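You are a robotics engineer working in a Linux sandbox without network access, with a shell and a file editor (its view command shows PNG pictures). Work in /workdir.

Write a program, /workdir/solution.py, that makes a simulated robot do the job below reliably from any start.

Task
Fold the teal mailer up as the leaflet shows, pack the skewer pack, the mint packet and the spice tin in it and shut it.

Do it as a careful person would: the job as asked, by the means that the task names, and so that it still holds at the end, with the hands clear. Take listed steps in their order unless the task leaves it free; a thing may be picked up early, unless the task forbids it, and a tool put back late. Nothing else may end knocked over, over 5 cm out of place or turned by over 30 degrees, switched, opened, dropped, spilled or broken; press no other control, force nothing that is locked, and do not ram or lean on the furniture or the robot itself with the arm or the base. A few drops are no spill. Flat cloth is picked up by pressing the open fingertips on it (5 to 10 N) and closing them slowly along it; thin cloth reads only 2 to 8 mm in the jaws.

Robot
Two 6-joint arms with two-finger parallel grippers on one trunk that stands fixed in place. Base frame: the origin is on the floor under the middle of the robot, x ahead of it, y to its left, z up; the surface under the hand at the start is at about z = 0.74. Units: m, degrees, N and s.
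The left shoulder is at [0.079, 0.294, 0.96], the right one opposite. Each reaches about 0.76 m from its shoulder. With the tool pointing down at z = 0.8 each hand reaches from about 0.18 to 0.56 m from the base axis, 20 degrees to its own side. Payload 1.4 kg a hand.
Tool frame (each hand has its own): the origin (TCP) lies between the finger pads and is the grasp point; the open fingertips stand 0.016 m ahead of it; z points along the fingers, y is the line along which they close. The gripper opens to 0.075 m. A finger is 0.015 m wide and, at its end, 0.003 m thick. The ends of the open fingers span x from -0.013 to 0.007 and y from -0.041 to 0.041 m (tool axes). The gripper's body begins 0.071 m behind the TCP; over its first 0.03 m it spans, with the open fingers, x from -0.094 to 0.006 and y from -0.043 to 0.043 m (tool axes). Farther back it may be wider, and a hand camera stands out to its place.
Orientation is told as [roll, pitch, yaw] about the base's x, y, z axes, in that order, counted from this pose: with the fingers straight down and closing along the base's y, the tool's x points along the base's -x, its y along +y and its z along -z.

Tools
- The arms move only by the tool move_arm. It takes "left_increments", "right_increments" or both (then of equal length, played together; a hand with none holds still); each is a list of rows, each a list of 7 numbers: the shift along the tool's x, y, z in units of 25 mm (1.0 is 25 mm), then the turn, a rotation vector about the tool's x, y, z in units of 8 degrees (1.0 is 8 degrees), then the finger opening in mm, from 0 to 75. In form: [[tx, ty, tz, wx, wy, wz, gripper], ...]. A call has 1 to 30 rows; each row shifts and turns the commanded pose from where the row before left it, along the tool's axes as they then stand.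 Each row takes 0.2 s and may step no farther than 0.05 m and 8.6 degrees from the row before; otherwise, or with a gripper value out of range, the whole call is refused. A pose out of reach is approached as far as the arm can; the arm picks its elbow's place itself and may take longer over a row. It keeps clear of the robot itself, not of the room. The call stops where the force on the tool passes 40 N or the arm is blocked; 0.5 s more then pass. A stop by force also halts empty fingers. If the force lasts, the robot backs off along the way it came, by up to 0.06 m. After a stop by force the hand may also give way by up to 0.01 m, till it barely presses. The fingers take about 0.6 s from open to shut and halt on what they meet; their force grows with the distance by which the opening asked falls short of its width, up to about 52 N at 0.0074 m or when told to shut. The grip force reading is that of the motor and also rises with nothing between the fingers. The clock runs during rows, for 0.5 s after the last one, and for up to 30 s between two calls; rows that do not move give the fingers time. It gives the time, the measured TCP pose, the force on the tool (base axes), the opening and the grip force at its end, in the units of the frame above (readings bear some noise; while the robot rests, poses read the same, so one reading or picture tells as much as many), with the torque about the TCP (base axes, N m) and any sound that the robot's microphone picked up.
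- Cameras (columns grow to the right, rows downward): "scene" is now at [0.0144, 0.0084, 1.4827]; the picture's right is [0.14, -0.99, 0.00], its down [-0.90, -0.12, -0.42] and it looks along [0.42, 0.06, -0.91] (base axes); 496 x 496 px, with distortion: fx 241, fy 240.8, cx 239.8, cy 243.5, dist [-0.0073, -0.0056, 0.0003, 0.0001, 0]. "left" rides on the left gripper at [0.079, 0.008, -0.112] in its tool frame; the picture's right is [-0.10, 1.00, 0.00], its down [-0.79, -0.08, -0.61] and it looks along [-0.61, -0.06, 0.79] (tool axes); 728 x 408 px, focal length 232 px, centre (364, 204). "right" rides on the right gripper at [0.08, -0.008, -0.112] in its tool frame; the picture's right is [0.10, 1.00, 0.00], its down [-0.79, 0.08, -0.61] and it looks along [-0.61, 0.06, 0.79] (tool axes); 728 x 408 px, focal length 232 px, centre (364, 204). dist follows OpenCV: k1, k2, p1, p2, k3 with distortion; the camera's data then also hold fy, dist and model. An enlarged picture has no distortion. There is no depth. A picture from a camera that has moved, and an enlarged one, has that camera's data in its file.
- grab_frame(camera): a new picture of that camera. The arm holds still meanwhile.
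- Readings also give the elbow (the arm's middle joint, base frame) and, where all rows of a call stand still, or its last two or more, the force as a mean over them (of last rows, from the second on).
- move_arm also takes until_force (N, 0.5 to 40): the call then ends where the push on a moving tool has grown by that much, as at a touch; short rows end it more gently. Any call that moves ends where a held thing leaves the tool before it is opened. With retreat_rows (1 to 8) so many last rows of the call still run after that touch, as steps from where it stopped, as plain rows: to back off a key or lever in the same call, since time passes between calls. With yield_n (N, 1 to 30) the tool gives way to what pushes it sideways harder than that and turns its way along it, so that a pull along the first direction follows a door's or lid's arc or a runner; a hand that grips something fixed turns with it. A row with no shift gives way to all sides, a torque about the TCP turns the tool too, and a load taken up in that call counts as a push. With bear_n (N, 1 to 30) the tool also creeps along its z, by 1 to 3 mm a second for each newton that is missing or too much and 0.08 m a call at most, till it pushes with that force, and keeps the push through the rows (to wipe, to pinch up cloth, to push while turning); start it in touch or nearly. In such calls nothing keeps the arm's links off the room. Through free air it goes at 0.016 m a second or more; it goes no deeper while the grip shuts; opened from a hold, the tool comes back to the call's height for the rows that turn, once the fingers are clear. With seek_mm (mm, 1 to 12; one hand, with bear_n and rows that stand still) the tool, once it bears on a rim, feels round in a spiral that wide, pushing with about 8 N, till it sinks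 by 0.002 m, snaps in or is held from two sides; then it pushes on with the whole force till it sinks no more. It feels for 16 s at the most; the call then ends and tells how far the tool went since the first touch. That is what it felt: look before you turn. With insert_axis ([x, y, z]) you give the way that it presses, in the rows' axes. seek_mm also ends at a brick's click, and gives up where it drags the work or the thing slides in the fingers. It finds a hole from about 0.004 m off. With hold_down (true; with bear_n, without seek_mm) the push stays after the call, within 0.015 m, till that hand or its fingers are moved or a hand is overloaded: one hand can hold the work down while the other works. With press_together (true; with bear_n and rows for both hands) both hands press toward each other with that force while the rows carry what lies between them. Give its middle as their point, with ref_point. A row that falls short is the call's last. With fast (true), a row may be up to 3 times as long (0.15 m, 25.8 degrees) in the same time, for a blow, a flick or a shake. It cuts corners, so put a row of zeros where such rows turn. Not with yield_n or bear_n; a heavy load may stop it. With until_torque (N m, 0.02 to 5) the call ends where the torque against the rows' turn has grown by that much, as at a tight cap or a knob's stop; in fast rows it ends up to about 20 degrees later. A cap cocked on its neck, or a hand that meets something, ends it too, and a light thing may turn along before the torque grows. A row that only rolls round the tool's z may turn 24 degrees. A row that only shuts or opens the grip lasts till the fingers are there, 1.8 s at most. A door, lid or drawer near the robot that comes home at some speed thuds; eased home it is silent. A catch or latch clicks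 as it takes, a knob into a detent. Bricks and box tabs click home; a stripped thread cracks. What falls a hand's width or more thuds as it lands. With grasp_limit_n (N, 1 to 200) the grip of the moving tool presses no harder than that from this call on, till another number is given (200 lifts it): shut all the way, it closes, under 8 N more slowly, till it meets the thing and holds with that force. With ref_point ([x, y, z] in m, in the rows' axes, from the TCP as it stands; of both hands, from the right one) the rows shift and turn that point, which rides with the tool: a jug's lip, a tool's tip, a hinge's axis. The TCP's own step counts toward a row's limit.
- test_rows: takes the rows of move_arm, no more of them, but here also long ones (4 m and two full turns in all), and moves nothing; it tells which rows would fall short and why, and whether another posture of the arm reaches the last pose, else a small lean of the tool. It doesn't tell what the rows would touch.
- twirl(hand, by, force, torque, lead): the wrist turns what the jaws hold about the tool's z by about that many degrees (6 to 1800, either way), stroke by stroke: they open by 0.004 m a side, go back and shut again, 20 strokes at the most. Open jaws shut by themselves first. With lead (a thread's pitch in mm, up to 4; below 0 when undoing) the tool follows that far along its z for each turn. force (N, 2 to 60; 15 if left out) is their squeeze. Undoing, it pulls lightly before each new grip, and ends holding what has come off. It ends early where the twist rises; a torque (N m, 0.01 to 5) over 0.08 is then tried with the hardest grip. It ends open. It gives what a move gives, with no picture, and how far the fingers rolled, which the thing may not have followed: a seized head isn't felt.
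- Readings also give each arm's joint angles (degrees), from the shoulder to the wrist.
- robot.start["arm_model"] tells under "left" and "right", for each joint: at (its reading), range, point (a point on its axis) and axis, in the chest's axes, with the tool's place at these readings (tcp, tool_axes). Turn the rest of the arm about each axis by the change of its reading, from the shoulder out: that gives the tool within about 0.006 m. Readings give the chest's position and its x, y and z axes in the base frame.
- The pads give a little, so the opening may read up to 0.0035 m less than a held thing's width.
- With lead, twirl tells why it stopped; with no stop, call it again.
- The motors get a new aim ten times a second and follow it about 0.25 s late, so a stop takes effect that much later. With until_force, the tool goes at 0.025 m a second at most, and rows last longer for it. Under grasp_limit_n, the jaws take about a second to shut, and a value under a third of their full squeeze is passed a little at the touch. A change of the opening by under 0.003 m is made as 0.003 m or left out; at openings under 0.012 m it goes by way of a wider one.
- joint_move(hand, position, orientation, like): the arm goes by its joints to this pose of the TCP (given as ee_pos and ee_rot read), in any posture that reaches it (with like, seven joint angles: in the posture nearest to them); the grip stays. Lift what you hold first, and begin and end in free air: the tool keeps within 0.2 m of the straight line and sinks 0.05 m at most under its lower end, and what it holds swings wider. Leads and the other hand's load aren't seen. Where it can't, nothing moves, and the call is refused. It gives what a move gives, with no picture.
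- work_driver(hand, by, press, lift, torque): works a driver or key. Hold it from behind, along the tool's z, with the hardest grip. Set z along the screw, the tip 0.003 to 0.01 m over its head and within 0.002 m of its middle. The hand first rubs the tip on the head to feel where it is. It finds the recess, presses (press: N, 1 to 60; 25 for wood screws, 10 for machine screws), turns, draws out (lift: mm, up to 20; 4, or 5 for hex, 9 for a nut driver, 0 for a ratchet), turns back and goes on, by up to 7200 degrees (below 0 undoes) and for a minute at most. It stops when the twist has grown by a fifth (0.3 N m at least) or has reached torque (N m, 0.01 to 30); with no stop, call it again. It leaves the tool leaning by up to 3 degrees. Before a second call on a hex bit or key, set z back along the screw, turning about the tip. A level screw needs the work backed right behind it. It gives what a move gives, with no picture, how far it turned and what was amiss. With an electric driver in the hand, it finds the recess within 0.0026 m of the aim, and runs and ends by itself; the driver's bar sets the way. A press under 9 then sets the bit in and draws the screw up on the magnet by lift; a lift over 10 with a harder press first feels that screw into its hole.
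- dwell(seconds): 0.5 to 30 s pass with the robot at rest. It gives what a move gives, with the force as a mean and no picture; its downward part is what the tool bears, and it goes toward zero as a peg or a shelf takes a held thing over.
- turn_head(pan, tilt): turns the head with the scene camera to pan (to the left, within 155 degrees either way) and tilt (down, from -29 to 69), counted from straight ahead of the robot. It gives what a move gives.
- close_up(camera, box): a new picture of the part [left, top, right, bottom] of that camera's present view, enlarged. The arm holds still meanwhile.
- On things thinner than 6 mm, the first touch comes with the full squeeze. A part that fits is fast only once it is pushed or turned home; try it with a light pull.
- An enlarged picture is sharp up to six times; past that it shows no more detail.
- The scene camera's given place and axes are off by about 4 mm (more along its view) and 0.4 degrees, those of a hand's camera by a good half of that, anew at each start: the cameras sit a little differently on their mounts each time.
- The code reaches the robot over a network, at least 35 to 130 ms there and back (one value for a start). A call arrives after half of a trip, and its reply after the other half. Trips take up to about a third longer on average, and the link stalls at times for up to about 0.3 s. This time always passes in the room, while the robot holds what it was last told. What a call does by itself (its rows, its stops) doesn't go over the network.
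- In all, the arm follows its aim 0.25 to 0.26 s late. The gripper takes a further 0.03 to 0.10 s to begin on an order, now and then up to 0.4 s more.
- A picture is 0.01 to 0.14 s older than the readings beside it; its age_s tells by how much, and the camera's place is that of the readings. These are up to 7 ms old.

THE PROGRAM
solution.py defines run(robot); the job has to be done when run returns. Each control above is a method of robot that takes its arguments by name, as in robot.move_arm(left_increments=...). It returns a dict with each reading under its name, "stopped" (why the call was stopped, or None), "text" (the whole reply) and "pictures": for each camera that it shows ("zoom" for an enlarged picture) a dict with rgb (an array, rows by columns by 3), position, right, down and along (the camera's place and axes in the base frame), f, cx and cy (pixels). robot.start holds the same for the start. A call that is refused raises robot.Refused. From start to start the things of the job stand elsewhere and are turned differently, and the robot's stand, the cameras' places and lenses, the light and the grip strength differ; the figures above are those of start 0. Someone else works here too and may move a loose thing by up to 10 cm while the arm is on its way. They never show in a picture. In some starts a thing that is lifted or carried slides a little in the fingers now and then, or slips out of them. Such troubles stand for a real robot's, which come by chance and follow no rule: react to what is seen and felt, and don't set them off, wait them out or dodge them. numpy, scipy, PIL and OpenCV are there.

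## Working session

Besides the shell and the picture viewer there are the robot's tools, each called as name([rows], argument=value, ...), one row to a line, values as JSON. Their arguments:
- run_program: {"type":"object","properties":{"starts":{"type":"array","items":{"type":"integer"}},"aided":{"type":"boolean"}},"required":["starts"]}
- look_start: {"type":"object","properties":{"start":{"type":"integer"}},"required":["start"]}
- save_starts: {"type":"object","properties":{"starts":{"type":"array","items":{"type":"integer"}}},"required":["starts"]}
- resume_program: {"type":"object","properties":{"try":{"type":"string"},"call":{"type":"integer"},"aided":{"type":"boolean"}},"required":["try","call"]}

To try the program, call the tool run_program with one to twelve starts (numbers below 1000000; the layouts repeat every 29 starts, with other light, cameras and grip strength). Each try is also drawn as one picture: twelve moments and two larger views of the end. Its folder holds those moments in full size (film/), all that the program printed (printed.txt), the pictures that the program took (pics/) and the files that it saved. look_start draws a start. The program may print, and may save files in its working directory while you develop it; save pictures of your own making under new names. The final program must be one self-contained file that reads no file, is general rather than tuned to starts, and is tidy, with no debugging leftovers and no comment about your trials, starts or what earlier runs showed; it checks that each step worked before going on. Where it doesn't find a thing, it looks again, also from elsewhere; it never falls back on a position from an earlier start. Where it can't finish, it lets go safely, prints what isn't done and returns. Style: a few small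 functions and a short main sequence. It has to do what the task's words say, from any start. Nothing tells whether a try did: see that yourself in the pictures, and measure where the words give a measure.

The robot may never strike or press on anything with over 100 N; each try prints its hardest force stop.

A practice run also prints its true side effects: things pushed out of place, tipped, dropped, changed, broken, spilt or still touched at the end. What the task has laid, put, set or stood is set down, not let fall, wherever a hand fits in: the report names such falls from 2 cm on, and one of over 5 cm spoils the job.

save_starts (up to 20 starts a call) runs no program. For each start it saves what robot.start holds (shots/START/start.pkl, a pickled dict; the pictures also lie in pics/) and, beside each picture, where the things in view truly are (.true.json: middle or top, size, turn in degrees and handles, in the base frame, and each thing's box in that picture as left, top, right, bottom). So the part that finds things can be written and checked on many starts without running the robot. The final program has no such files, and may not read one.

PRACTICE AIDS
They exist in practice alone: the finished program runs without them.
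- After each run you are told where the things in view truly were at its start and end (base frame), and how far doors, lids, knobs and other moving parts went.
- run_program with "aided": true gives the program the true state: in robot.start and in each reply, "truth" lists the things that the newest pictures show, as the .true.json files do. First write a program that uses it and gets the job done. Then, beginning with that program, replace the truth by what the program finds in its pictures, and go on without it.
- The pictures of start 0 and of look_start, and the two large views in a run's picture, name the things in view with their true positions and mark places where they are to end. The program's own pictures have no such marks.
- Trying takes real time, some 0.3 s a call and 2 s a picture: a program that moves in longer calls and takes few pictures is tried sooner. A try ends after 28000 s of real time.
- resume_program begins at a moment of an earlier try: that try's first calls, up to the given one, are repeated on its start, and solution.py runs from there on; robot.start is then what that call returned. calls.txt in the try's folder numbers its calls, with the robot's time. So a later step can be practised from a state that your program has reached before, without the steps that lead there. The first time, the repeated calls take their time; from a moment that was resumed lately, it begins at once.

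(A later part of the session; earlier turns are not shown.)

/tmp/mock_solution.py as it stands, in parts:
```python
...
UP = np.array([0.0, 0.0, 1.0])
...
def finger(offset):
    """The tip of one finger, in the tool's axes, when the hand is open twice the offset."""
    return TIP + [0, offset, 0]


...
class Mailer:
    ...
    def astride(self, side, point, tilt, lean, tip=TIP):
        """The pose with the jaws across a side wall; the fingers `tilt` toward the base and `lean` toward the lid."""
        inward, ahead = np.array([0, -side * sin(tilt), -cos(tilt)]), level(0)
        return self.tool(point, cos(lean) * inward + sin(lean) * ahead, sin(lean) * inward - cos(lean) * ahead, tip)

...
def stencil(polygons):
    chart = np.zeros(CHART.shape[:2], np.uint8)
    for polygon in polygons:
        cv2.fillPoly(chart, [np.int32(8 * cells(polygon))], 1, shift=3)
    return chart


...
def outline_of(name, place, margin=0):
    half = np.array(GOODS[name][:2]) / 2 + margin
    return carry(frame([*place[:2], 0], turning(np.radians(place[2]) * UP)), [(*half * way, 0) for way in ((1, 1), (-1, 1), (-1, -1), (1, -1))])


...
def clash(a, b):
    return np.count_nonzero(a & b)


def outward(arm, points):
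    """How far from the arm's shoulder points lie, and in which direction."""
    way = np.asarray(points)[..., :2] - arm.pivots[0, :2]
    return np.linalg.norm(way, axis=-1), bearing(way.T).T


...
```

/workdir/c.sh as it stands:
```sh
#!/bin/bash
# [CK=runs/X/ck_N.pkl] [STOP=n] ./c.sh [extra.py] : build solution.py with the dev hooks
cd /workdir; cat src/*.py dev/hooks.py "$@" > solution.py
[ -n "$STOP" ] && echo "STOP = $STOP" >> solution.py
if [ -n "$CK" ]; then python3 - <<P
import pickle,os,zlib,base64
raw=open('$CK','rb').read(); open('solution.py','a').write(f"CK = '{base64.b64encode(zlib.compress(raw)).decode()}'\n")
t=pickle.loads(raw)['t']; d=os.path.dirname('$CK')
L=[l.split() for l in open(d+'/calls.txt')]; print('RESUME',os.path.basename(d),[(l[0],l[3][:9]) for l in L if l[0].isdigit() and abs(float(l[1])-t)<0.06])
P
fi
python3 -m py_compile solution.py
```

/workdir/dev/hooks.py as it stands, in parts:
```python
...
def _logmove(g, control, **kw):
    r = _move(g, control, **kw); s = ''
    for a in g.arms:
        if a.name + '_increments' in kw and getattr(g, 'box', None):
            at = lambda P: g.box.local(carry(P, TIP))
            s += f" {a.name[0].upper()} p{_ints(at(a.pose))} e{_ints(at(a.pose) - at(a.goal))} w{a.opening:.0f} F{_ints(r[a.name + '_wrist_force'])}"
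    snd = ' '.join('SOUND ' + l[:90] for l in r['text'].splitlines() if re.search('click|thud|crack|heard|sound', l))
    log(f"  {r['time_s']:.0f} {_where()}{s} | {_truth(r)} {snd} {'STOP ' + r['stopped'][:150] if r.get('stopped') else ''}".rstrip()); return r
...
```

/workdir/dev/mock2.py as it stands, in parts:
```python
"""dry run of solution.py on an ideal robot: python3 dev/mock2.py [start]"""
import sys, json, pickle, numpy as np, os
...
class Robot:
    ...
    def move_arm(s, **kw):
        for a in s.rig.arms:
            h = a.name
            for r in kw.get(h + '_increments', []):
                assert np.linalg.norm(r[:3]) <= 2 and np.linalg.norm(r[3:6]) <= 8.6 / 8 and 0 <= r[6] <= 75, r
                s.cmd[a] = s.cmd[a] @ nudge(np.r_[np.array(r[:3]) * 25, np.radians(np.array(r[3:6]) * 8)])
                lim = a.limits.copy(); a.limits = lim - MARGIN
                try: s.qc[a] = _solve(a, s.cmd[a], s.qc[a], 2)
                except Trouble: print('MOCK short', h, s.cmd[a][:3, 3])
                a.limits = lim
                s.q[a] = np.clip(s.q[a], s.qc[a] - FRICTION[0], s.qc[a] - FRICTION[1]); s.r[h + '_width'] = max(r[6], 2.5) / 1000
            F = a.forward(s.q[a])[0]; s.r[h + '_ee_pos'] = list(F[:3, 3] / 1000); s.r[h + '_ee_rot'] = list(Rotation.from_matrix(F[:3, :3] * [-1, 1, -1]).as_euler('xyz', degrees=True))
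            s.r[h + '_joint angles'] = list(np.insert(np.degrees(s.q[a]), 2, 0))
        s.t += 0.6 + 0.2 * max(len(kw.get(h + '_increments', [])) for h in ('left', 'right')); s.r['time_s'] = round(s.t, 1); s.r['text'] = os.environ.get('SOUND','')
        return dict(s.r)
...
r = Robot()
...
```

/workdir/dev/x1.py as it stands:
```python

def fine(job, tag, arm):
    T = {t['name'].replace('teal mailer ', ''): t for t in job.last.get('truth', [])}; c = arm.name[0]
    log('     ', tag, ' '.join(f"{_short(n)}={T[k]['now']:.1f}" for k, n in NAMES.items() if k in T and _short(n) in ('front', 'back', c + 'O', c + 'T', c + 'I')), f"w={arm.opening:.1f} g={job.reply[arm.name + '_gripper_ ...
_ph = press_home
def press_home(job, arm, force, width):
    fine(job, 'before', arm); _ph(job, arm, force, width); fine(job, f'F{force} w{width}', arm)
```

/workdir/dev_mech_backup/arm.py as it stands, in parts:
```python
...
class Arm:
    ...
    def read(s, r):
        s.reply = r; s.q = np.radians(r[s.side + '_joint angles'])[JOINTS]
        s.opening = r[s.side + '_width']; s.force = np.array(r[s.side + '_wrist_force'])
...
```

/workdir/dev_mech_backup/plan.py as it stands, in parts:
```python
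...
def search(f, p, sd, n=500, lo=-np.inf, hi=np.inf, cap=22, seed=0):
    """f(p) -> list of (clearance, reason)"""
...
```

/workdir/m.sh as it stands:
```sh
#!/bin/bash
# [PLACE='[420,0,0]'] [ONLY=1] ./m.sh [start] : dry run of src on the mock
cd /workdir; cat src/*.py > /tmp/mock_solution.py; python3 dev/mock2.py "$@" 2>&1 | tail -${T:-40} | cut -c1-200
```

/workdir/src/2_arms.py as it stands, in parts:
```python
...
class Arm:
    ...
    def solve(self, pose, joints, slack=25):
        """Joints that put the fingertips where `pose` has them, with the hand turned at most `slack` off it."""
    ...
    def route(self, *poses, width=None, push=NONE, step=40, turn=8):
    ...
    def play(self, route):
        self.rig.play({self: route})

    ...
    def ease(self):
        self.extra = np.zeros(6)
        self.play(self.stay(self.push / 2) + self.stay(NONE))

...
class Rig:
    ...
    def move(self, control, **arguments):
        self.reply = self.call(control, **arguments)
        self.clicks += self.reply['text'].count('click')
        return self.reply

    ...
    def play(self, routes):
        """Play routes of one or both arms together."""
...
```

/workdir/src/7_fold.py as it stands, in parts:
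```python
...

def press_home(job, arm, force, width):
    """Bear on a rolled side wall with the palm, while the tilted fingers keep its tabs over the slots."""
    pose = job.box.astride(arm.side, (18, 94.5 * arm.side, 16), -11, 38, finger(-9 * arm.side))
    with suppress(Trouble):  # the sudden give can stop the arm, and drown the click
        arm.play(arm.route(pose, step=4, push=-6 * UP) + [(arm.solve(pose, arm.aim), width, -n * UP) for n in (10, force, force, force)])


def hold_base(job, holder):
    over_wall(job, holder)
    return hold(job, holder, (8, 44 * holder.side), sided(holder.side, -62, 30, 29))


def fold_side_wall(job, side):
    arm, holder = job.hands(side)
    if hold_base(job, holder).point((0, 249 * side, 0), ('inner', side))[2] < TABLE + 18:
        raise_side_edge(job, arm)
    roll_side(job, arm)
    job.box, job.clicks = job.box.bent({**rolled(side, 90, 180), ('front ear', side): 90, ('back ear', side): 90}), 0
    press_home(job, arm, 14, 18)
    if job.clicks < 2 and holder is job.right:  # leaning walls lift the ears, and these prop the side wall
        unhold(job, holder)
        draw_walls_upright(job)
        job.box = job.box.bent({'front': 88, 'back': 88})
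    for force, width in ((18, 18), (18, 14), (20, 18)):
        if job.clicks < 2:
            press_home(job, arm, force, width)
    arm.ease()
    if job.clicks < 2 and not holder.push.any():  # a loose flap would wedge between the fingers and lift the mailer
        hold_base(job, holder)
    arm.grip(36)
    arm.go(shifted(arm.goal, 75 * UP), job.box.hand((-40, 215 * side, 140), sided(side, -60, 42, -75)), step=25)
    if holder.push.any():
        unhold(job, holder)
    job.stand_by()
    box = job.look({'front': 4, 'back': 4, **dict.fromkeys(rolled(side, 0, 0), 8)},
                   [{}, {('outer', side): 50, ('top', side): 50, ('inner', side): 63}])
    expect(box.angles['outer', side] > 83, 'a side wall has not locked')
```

```bash
cd /workdir
python3 - <<'E'
p='src/2_arms.py'; s=open(p).read()
s=s.replace("self.reply['text'].count('click')","str(self.reply.get('heard')).count('click')")
open(p,'w').write(s)
p='dev/mock2.py'; s=open(p).read()
s=s.replace("s.r['text'] = os.environ.get('SOUND','')","s.r['heard'] = os.environ.get('SOUND','click, click')")
open(p,'w').write(s)
p='dev/hooks.py'; s=open(p).read()
s=s.replace("snd = ' '.join('SOUND ' + l[:90] for l in r['text'].splitlines() if re.search('click|thud|crack|heard|sound', l))","snd = f\"SOUND {r['heard']}\" if r.get('heard') else ''")
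open(p,'w').write(s)
p='src/7_fold.py'; s=open(p).read()
a=s.index("def press_home"); b=s.index("def hold_base")
s=s[:a]+'''def press_home(job, arm, tilt, width, force):
    """Bear on a rolled side wall with the palm. Tilted outward, the fingers keep its tabs over the slots."""
    pose = job.box.astride(arm.side, (18, (90.5 - 0.36 * tilt) * arm.side, 16), tilt, 38, finger(-9 * arm.side))
    with suppress(Trouble):  # the sudden give can stop the arm
        arm.play(arm.route(pose, step=4, push=-6 * UP) + [(arm.solve(pose, arm.aim), width, -n * UP) for n in (10, force, force, force)])


'''+s[b:]
s=s.replace("press_home(job, arm, 14, 18)","press_home(job, arm, -11, 18, 14)")
s=s.replace("""    for force, width in ((18, 18), (18, 14), (20, 18)):
        if job.clicks < 2:
            press_home(job, arm, force, width)
    arm.ease()
""","""    for how in ((-11, 18, 18), (-11, 14, 18), (-6, 18, 20)):
        if job.clicks < 2:
            press_home(job, arm, *how)
    press_home(job, arm, 2, 18, 14)
    arm.ease()
""")
open(p,'w').write(s)
p='dev/x1.py'; s=open(p).read()
s=s[:s.index("def press_home")]+'''def press_home(job, arm, *how):
    _ph(job, arm, *how); fine(job, f'PRESS {how}', arm)
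'''
open(p,'w').write(s)
E
sed -i 's/\\|FOUND\\|click/\\|FOUND\\|SOUND\\|PRESS/' l.sh
PLACE='[430,0,0]' STEPS='[9,10]' ./m.sh 0 | tail;  ./m.sh 0 | tail; cat src/6_prepare.py
```

```text
press_home hit ('outer', 1) 2 left body 90 at 1276
press_home hit ('top', 1) 3 left body 90 at 1276
fold_side_wall hit ('outer', 1) 2 left body 90 at 1299
fold_side_wall hit ('top', 1) 3 left body 90 at 1299
press_home hit ('inner', -1) 1 right body 90 at 1276
press_home hit ('outer', -1) 2 right body 90 at 1276
press_home hit ('top', -1) 3 right body 90 at 1276
fold_side_wall hit ('outer', -1) 2 right body 90 at 1299
fold_side_wall hit ('top', -1) 3 right body 90 at 1299
mock ok 141 s
fold_side_wall hit ('outer', 1) 2 left body 90 at 1299
fold_side_wall hit ('top', 1) 3 left body 90 at 1299
press_home hit ('inner', -1) 1 right body 90 at 1276
press_home hit ('outer', -1) 2 right body 90 at 1276
press_home hit ('top', -1) 3 right body 90 at 1276
fold_side_wall hit ('outer', -1) 2 right body 90 at 1299
fold_side_wall hit ('top', -1) 3 right body 90 at 1299
fetch TRUNK CMD -14 left at 1366,1368
take TRUNK CMD -15 left at 1331,1332
mock ok 811 s


# ---------------------------------------------------------------- making room

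HOME = np.array([432.0, 0.0, 0.0])  # where both hands work best on the mailer
HANDS_ROOM = [(-130, -330, 0), (-130, 330, 0), (80, 330, 0), (80, -330, 0)]


def footprint(*boxes, margin=0):
    shape = stencil([box.corners(name) for box in boxes for name in PANELS])
    return cv2.dilate(shape, np.ones((1 + 2 * int(margin / CELL),) * 2))


def clash(a, b):
    return np.count_nonzero(a & b)


def outward(arm, points):
    """How far from the arm's shoulder points lie, and in which direction."""
    way = np.asarray(points)[..., :2] - arm.pivots[0, :2]
    return np.linalg.norm(way, axis=-1), bearing(way.T).T


def slide(job, tracks, force=7):
    """Press fingertips on a flat thing and slide it along with them; `tracks` gives each arm's points."""
    poses, routes = {}, {}
    for arm, track in tracks.items():
        far, heading = outward(arm, track)
        tilt = np.interp(far.max(), [440, 550, 700], [5, 22, 52])
        poses[arm] = [tool(point, *leaning(heading.mean(), tilt, 80 * arm.side * (tilt > 25 or len(tracks) == 1))) for point in track]
        arm.width = 0
    job.play({arm: arm.swing(arm.solve(shifted(poses[arm][0], 110 * UP), NEUTRAL)) for arm in tracks})
    for arm, track in tracks.items():
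        arm.press(poses[arm][0], force)
        joints, routes[arm] = arm.aim, []
        for pose, ahead in zip(poses[arm], np.gradient(track, axis=0)):
            joints = arm.solve(pose, joints)
            routes[arm].append((joints, 0, force * (0.55 * ahead / (np.linalg.norm(ahead) + 0.5) - UP)))
    job.play(routes)
    for arm in tracks:
        arm.lift()
    job.stand_back()


def parking_spot(job, name, arm, taken):
    """The nearest spot for one of the goods that is free and within the arm's easy reach."""
    place = job.goods[name]
    others = stencil([outline_of(other, where, 22) for other, where in job.goods.items() if other != name])
    unfit, in_the_way = taken | others | ~job.table, others | footprint(job.box)

    def cost(spot):
        there = [*spot, place[2]]
        way = cv2.convexHull(np.float32([*outline_of(name, place), *outline_of(name, there)])[:, :2].copy())[:, 0]
        return (10 * clash(stencil([outline_of(name, there, 10)]), unfit) + 2 * clash(stencil([way]), in_the_way)
                + 10 * max(0, outward(arm, spot)[0] - 440, 265 - spot[0]) + np.linalg.norm(spot - place[:2]))

    spots = [np.array([x, arm.side * y]) for x in range(280, 500, 15) for y in range(160, 620, 15)]
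    best = min(spots, key=cost)
    return best if cost(best) < cost(place[:2]) - 120 else None


def park(job, name, taken):
    """Slide one of the goods off the taken part of the table and into reach; gives the arm on its side."""
    for _ in range(4):
        place = job.find(name)
        arm = job.left if place[1] > job.box.place[1] else job.right
        spot = parking_spot(job, name, arm, taken)
        if spot is None:
            return arm
        ends = [(*point, TABLE + GOODS[name][2] - 1) for point in (place[:2], spot)]
        slide(job, {arm: np.linspace(*ends, int(np.linalg.norm(spot - place[:2]) / 14) + 2)})
    raise Trouble(f'the {name} does not go out of the way')


def obstacles(job):
    return (~job.table & (CHART[..., 0] > job.edge + 60)) | (CHART[..., 0] < 110)


def hindrance(job, place, margin):
    """How badly the blank lies there for folding: near obstacles, or with its front edge just at the table's."""
    box = Mailer(place)
    inside = box.point((-131.5, PRY_AT, 0))[0] - job.edge
    return 10 * clash(footprint(box, margin=margin), obstacles(job)) + 300 * (-6 - margin < inside < 14 + margin)


def flat_place(job):
    """Where the flat blank is to lie, with its lid away from the robot."""
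    def cost(place):
        x, y, heading = place
        return hindrance(job, place, 12) + 3 * abs(x - 425 + y / 4) + y + 8 * abs(heading - y / 16)

    return np.array(min(product(range(385, 441, 5), range(0, 131, 10), range(0, 11, 2)), key=cost))


def way_to(job, place):
    """The blank at short steps from where it lies to `place`, on a bow that passes the obstacles."""
    start, end = job.box.point((62, 0, 0)), job.box.moved(place).point((62, 0, 0))
    turn, blocked = wrapped(place[2] - job.box.place[2]), obstacles(job)

    def way(bow):
        shares = np.linspace(0, 1, int(max(np.linalg.norm(end - start) / 10, abs(turn) / 3)) + 2)
        centres = start + np.outer(shares, end - start) + np.outer(sin(180 * shares), bow)
        return [job.box.moved([*(centre - 62 * level(heading))[:2], heading])
                for centre, heading in zip(centres, job.box.place[2] + shares * turn)]

    return way(min(product((0, -35, -70), (0, 40, 80, 120), [0]),
                   key=lambda bow: 5 * clash(footprint(*way(bow), margin=8), blocked) + np.linalg.norm(bow)))


def free_card(box):
    """Points well inside the panels that lie flat, and well away from those that stand."""
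    lying = [box.corners(name) for name in PANELS if box.corners(name)[:, 2].max() < TABLE + 14]
    standing = [box.corners(name) for name in PANELS if box.corners(name)[:, 2].max() >= TABLE + 14]
    free = cv2.erode(stencil(lying), np.ones((9, 9))) > cv2.dilate(stencil(standing), np.ones((33, 33)))
    points = np.array([*product(range(-115, 310, 20), range(-230, 231, 20), [CARD - 1])])
    return points[sample(free, cells(box.point(points))) > 0.5]


def longest_stroke(job, way):
    """Tracks of two fingertips, far apart, that slide the mailer as far as they can along a way."""
    contacts = free_card(way[0])
    tracks = np.array([box.point(contacts) for box in way])
    room = CELL * sample(cv2.distanceTransform(np.uint8(~obstacles(job)), cv2.DIST_L2, 3), cells(tracks))
    far, heading = np.swapaxes([outward(arm, tracks) for arm in job.arms], 0, 1)
    fit = (230 < far) & (far < 600) & (np.abs(heading) < 50) & (tracks[..., 0] > max(295, job.edge + 30)) & (room > 60)
    apart = np.linalg.norm(contacts[:, None] - contacts, axis=2)
    fit = fit[0, :, :, None] & fit[1, :, None] & (tracks[:, :, None, 1] - tracks[:, None, :, 1] > 190) & (apart > 280)
    fit = np.logical_and.accumulate(fit)
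    strain = (fit * np.maximum(far[0, :, :, None], far[1, :, None])).max(0)
    pair = np.unravel_index(np.argmax(fit.sum(0) + np.minimum(apart, 380) / 100 - np.maximum(strain - 440, 0) ** 2 / 1500), apart.shape)
    count = fit[:, pair[0], pair[1]].sum()
    expect(count > 1, 'the blank is out of reach')
    return {arm: tracks[:count, contact] for arm, contact in zip(job.arms, pair)}


def bring(job, place, good_enough):
    """Slide the goods aside and the mailer to a place."""
    for _ in range(12):
        way = way_to(job, place)
        taken = footprint(*way[1:], margin=12) | stencil([box.point(HANDS_ROOM) for box in (way[-1], Mailer(HOME))])
        for name in list(job.goods):
            job.find(name)
        for name in list(job.goods):
            park(job, name, taken)
        if good_enough(job.look().place):
            return
        way = way_to(job, place)
        tracks = longest_stroke(job, way)
        slide(job, tracks)
        job.box = way[int(0.8 * len(tracks[job.left]))]
        job.look()
    raise Trouble('the mailer does not go to its place')


def make_room(job):
    place = flat_place(job)
    for name in GOODS:
        job.find(name)
    bring(job, place, lambda now: (np.abs(now - place) < [10, 15, 3]).all() and hindrance(job, now, 4) <= hindrance(job, place, 12))


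def centre(job):
    job.stand_back()
    bring(job, HOME, lambda now: (np.abs(now - HOME) < [13, 20, 4]).all())
```

```bash
cd /workdir; cat dev/mock2.py | cut -c1-260; cat mk.sh
```

```text
"""dry run of solution.py on an ideal robot: python3 dev/mock2.py [start]"""
import sys, json, pickle, numpy as np, os
os.chdir('/tmp')
MOCK = True
exec(compile(open('/tmp/mock_solution.py').read(), 'solution.py', 'exec'))
n = int(sys.argv[1]) if len(sys.argv) > 1 else 0
exec(open('/workdir/dev/geo2.py').read())
_play = Rig.play; worst = {}; TRACE = {}; BENT = [None]; LOW = []
def where():
    f = sys._getframe(2)
    while f.f_code.co_name in ('go', 'reach', 'play', 'route', '<listcomp>', '<lambda>', '<dictcomp>', 'insist', 'follow', 'press', 'lift', 'ease', 'let_go', 'pinch', 'solve', 'logged', 'together'): f = f.f_back
    return f'{f.f_code.co_name}:{f.f_lineno}<{f.f_back.f_code.co_name}:{f.f_back.f_lineno}'
def _check(g, state, box, key):
    P = {a: arm_pts(a, q, w) for a, (q, w, f) in state.items()}
    C = {a: arm_pts(a, q + a.forward(q)[1][:3].T @ f / STIFFNESS + np.where(a.drift > 0, FRICTION[0], -FRICTION[1]) * a.drift, w) for a, (q, w, f) in state.items()}
    def note(kind, d, lim, what):
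        if d < lim and d < worst.get((key, kind), (9e9,))[0]: worst[key, kind] = (d, what)
    for a, (q, w, f) in state.items(): note('ELBOW', 175 - np.degrees(q[2]), 19, a.name)
    d, a, b = gap(*P.values()); note('arms', d, 20, f'{a}-{b}')
    d, a, b = gap(*C.values()); note('ARMS CMD', d, 12, f'{a}-{b}')
    note('FOREARM CMD', forearm(*C.values()), 45, '')
    for a, parts in C.items():
        X = np.vstack([v for k, v in parts.items() if k != 'l1']); note('TRUNK CMD', np.maximum(np.hypot(X[:, 0], np.maximum(abs(X[:, 1]) - 280, 0)) - 160, X[:, 2] - 920).min(), 22, a.name)
    for a, parts in P.items():
        for k, X in parts.items():
            if box is not None: LOW.append((key, box.local(X[X[:, 2] < TABLE + 24])))
            if k == 'finger': X = X.reshape(2, len(FINGER), 3)[:, FINGER[:, 2] < -25].reshape(-1, 3)
            if k != 'l1': note('table', X[:, 2].min() - 740, 8, a.name + ' ' + k)
            if box is not None and k != 'l1':
                for nme, panel in PANELS.items():
                    Y = seen_from(box.frame(nme), X); Y = Y[abs(Y[:, 2] - 1.5) < 5]
                    if len(Y) and panel.covers(Y).any(): note(f'hit {nme}', abs(Y[panel.covers(Y), 2] - 1.5).min(), 5, a.name + ' ' + k + f' {box.angles[nme]:.0f}')
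def play(g, routes):
    n = max(map(len, routes.values())); key = where()
    for i in sorted({*range(0, n, 2), n - 1}):
        st = {a: routes[a][min(i, len(routes[a]) - 1)] if a in routes else a.stay()[0] for a in g.arms}
        box = globals().get('TRUE', [None])[0]
        for q, _, _ in st.values():
            if q.tobytes() in TRACE and box is not None: box = TRUE[0] = box.bent(TRACE[q.tobytes()])
        os.environ.get('FAST') or _check(g, st, box, key)
    return _play(g, routes)
Rig.play = play
_solve = Arm.solve; _bent = Mailer.bent
def bent(box, angles): BENT[0] = angles; return _bent(box, angles)
Mailer.bent = bent
def solve(a, T, q, *k, **kw):
    try: q = _solve(a, T, q, *k, **kw)
    except Trouble:
        if not (k or kw): print('UNREACHABLE', where(), a.name, T[:3, 3].round(), T[:3, 2].round(2), np.degrees(q).round())
        raise
    if sys._getframe(1).f_code.co_name == 'follow' and BENT[0]: TRACE[q.tobytes()] = BENT[0]
    BENT[0] = None
    turned = np.degrees(np.linalg.norm(step_between(a.forward(q)[0], T)[1])); key = (where(), 'leaned')
    if turned > 3 and turned > worst.get(key, (0,))[0] and not (k or kw): worst[key] = (turned, a.name + str(np.degrees(q).round()))
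    return q
Arm.solve = solve
class Robot:
    Refused = RuntimeError
    def __init__(s):
        s.start = pickle.load(open(f'/workdir/shots/{n}/start.pkl', 'rb')); T = {}
        for c in ('scene', 'left', 'right'):
            for t in json.load(open(f'/workdir/shots/{n}/pics/000_{c}.true.json'))['things']: T[t['name']] = t
        s.things = T; s.r = dict(s.start); s.t = 0; s.rig = Rig(s)
        s.q = {a: a.joints for a in s.rig.arms}; s.qc = dict(s.q); s.cmd = {a: a.order for a in s.rig.arms}
    def move_arm(s, **kw):
        for a in s.rig.arms:
            h = a.name
            for r in kw.get(h + '_increments', []):
                assert np.linalg.norm(r[:3]) <= 2 and np.linalg.norm(r[3:6]) <= 8.6 / 8 and 0 <= r[6] <= 75, r
                s.cmd[a] = s.cmd[a] @ nudge(np.r_[np.array(r[:3]) * 25, np.radians(np.array(r[3:6]) * 8)])
                lim = a.limits.copy(); a.limits = lim - MARGIN
                try: s.qc[a] = _solve(a, s.cmd[a], s.qc[a], 2)
                except Trouble: print('MOCK short', h, s.cmd[a][:3, 3])
                a.limits = lim
                s.q[a] = np.clip(s.q[a], s.qc[a] - FRICTION[0], s.qc[a] - FRICTION[1]); s.r[h + '_width'] = max(r[6], 2.5) / 1000
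            F = a.forward(s.q[a])[0]; s.r[h + '_ee_pos'] = list(F[:3, 3] / 1000); s.r[h + '_ee_rot'] = list(Rotation.from_matrix(F[:3, :3] * [-1, 1, -1]).as_euler('xyz', degrees=True))
            s.r[h + '_joint angles'] = list(np.insert(np.degrees(s.q[a]), 2, 0))
        s.t += 0.6 + 0.2 * max(len(kw.get(h + '_increments', [])) for h in ('left', 'right')); s.r['time_s'] = round(s.t, 1); s.r['heard'] = os.environ.get('SOUND','click, click')
        return dict(s.r)
    def dwell(s, seconds): s.t += seconds; return dict(s.r)
    def joint_move(s, **kw): return dict(s.r)
    def turn_head(s, **kw): return dict(s.r)
    def grab_frame(s, camera): return {'pictures': {camera: s.start['pictures'][camera]}}
    def close_up(s, camera, box): return {'pictures': {'zoom': s.start['pictures'][camera]}}
if os.path.exists('log.txt'): os.remove('log.txt')
r = Robot()
if os.path.exists('/workdir/dev/mockhooks.py') and 'Job' in globals(): exec(open('/workdir/dev/mockhooks.py').read())
try: run(r)
finally:
    G = {}
    for (k, kind), (d, what) in worst.items():
        if kind.startswith('hit') and os.environ.get('NOHIT'): continue
        if kind.startswith('hit') and 'finger' in what and not os.environ.get('ALL'): continue
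        G.setdefault((k.split(':')[0], kind, what.split('[')[0] if kind == 'leaned' else ' '.join(what.split()[:2])), []).append((d, k.split(':')[1].split('<')[0] + ('<' + k.split('<')[1] if k.split(':')[0] in ('hold', 'push_flap') else ''), what))
    for (f, kind, w), L in G.items(): print(f, kind, round((max if kind == 'leaned' else min)(L)[0]), L[0][2], 'at', ','.join(sorted({l[1] for l in L})))
    pickle.dump(LOW, open('/tmp/low.pkl', 'wb'))
print('mock ok', round(r.t), 's')
#!/bin/bash
cd /workdir; cat src/*.py > /tmp/mock_solution.py
seq 0 28 | xargs -P2 -I{} sh -c 'ONLY=1 NOHIT=1 OMP_NUM_THREADS=1 python3 dev/mock2.py {} > /tmp/mk_{}.txt 2>&1'
for i in $(seq 0 28); do grep -v "^The mailer\|^mock ok" /tmp/mk_$i.txt | cut -c1-190 | tail -6; done
```

```bash
cd /workdir; python3 - <<'E'
p='src/6_prepare.py'; s=open(p).read()
s=s.replace("""        return (10 * clash(stencil([outline_of(name, there, 10)]), unfit) + 2 * clash(stencil([way]), in_the_way)
                + 10 * max(0, outward(arm, spot)[0] - 440, 265 - spot[0]) + np.linalg.norm(spot - place[:2]))
""","""        awkward = max(0, outward(arm, spot)[0] - 440, 265 - spot[0], 325 - np.hypot(spot[0], max(0, abs(spot[1]) - 280)))
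        return (10 * clash(stencil([outline_of(name, there, 10)]), unfit) + 2 * clash(stencil([way]), in_the_way)
                + 10 * awkward + np.linalg.norm(spot - place[:2]))
""")
open(p,'w').write(s)
E
cat dev/mockhooks.py | cut -c1-240; seq 0 28 | xargs -P4 -I{} sh -c 'cat src/*.py > /tmp/mock_solution.py.{}; true'; rm /tmp/mock_solution.py.*; nproc; time NOHIT=1 ./m.sh 0
```

```text
TRUE=[None]; ONLY=os.environ.get('ONLY'); FROM=os.environ.get('FROM'); PLACE=os.environ.get('PLACE'); STROKES=[]
def _survey(job):
    T=r.things; m=T['teal mailer']; job.box=TRUE[0]=Mailer([1000*m['centre'][0],1000*m['centre'][1],wrapped(m['yaw']+90)])
    job.goods={k:np.array([1000*T[k]['centre'][0],1000*T[k]['centre'][1],T[k]['yaw']+(90 if k!='x' else 0)]) for k in GOODS}
    v=View(r.start['pictures']['scene']); w=np.uint8(v.chart(v.wood)>.5); w=cv2.morphologyEx(w,cv2.MORPH_OPEN,np.ones((15,15)))
    k,L,st,_=cv2.connectedComponentsWithStats(w); keep=[i for i in range(1,k) if st[i,4]>500 and st[i,0]<330]; P=CHART[np.isin(L,keep)]
    lo,hi=P.min(0),P.max(0); lo[1]=min(lo[1],hi[1]-1190); job.edge=lo[0]+8; job.table=((CHART>=lo)&(CHART<=hi)).all(-1)&(CHART[...,0]>job.edge)
    x=pickle.load(open('/workdir/dev/leaflets.pkl','rb'))[n][0]
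    job.table&=stencil([carry(frame([10*x[0],10*x[1],0],turning(np.radians(x[2])*UP)),[(-97,-210,0),(-97,210,0),(400,210,0),(400,-210,0)])])==0
    job.stand_back(); globals()['JOB']=job
def _look(job,loose=(),guesses=0):
    if END[0] is not None: job.box=END[0]; END[0]=None
    TRUE[0]=job.box; return job.box
END=[None]; _ls=longest_stroke
def longest_stroke(job,way):
    t=_ls(job,way); END[0]=way[len(t[job.left])-1]; return t
INBOX={}
def lies_in_box(job,name):
    INBOX[name]=INBOX.get(name,-1)+1
    return [None,np.array([3,9.]),np.zeros(2)][INBOX[name]]
def _find(job,name): return job.goods[name]
Job.look=_look; Job.find=_find; Job.picture=lambda job,c:None
_slide=slide
def slide(job,tracks):
    _slide(job,tracks); P=list(tracks.values())
    if len(P)==1:
        k=min(job.goods,key=lambda k:np.linalg.norm(job.goods[k][:2]-P[0][0,:2])); job.goods[k]=job.goods[k]+[*(P[0][-1]-P[0][0])[:2],0]; STROKES.append(f'{k[:4]}>{job.goods[k][:2].round()}')
    else: os.environ.get('V') and print([t[[0,-1],:2].round().tolist() for t in P]); STROKES.append(f's{len(P[0])}/{np.linalg.norm(P[0][0]-P[1][0]):.0f}/{max(outward(a,t)[0].max() for a,t in tracks.items()):.0f}')
_way=way_to
def way_to(job,place):
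    w=_way(job,place); c=clash(footprint(*w[1:]),obstacles(job))
    if c: STROKES.append(f'CLASH{c}')
    return w
calibrate=lambda *a:None
_grip=Arm.grip
def grip(a,width,limit=200):
    _grip(a,width,limit)
    if limit<200: HELD[0]=GOODS.get(sys._getframe(1).f_locals.get('name'),(0,0))[1]
    else: HELD[0]=0
Arm.grip=grip; HELD=[0]; Arm.opening=property(lambda a:max(HELD[0],1000*a.rig.reply[a.name+'_width']))
def _jump(job):
    job.box=TRUE[0]=Mailer(eval(PLACE)); job.goods={'skewer pack':np.array([330,-430,0.]),'mint packet':np.array([330,480,20.]),'spice tin':np.array([430,480,100.])}
    if os.environ.get('STATE'): job.box=TRUE[0]=job.box.bent({'front':84,'back':85,**both('front ear',90),**both('back ear',90),('wing',1):12}); job.stand_by()
def _report(job): print(n,'edge',round(job.edge),'at',job.box.place.round(),*STROKES)
STEPS[0]=('survey',_survey)
if PLACE: STEPS[1:3]=[('jump',_jump)]
if ONLY: STEPS[1:]=[STEPS[2]]
STEPS.insert(2 if ONLY or PLACE else 3,('report',_report))
def carry_out(job,step):
    try: step(job)
    except Trouble as t: print('TROUBLE',t); return False
    return True

if os.environ.get('STEPS'): STEPS[3:]=[STEPS[i] for i in eval(os.environ['STEPS'])]
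2
0 edge 204 at [425.   0.   0.] skew>[ 325. -370.] mint>[385. 415.] spic>[280. 490.] s3/380/362
The mailer is folded, packed and shut.
fold_front_wall ELBOW 18 right at 1103,1104,1105
fold_front_wall TRUNK CMD 15 right at 1104,1105
fold_front_wall leaned 11 right[ 16.  81.  44.  85.  27. -56.] at 1111,1113
push_flap arms 14 cam-body at 1165<fold_ears:1187,1166<fold_ears:1187
glide arms 2 l3-l3 at 312
press_home arms 9 l3-l3 at 1277
mock ok 830 s
real	0m25.146s
user	0m24.693s
sys	0m0.130s
```

```bash
cd /workdir; ./c.sh dev/x1.py
```

```text
(no output)
```

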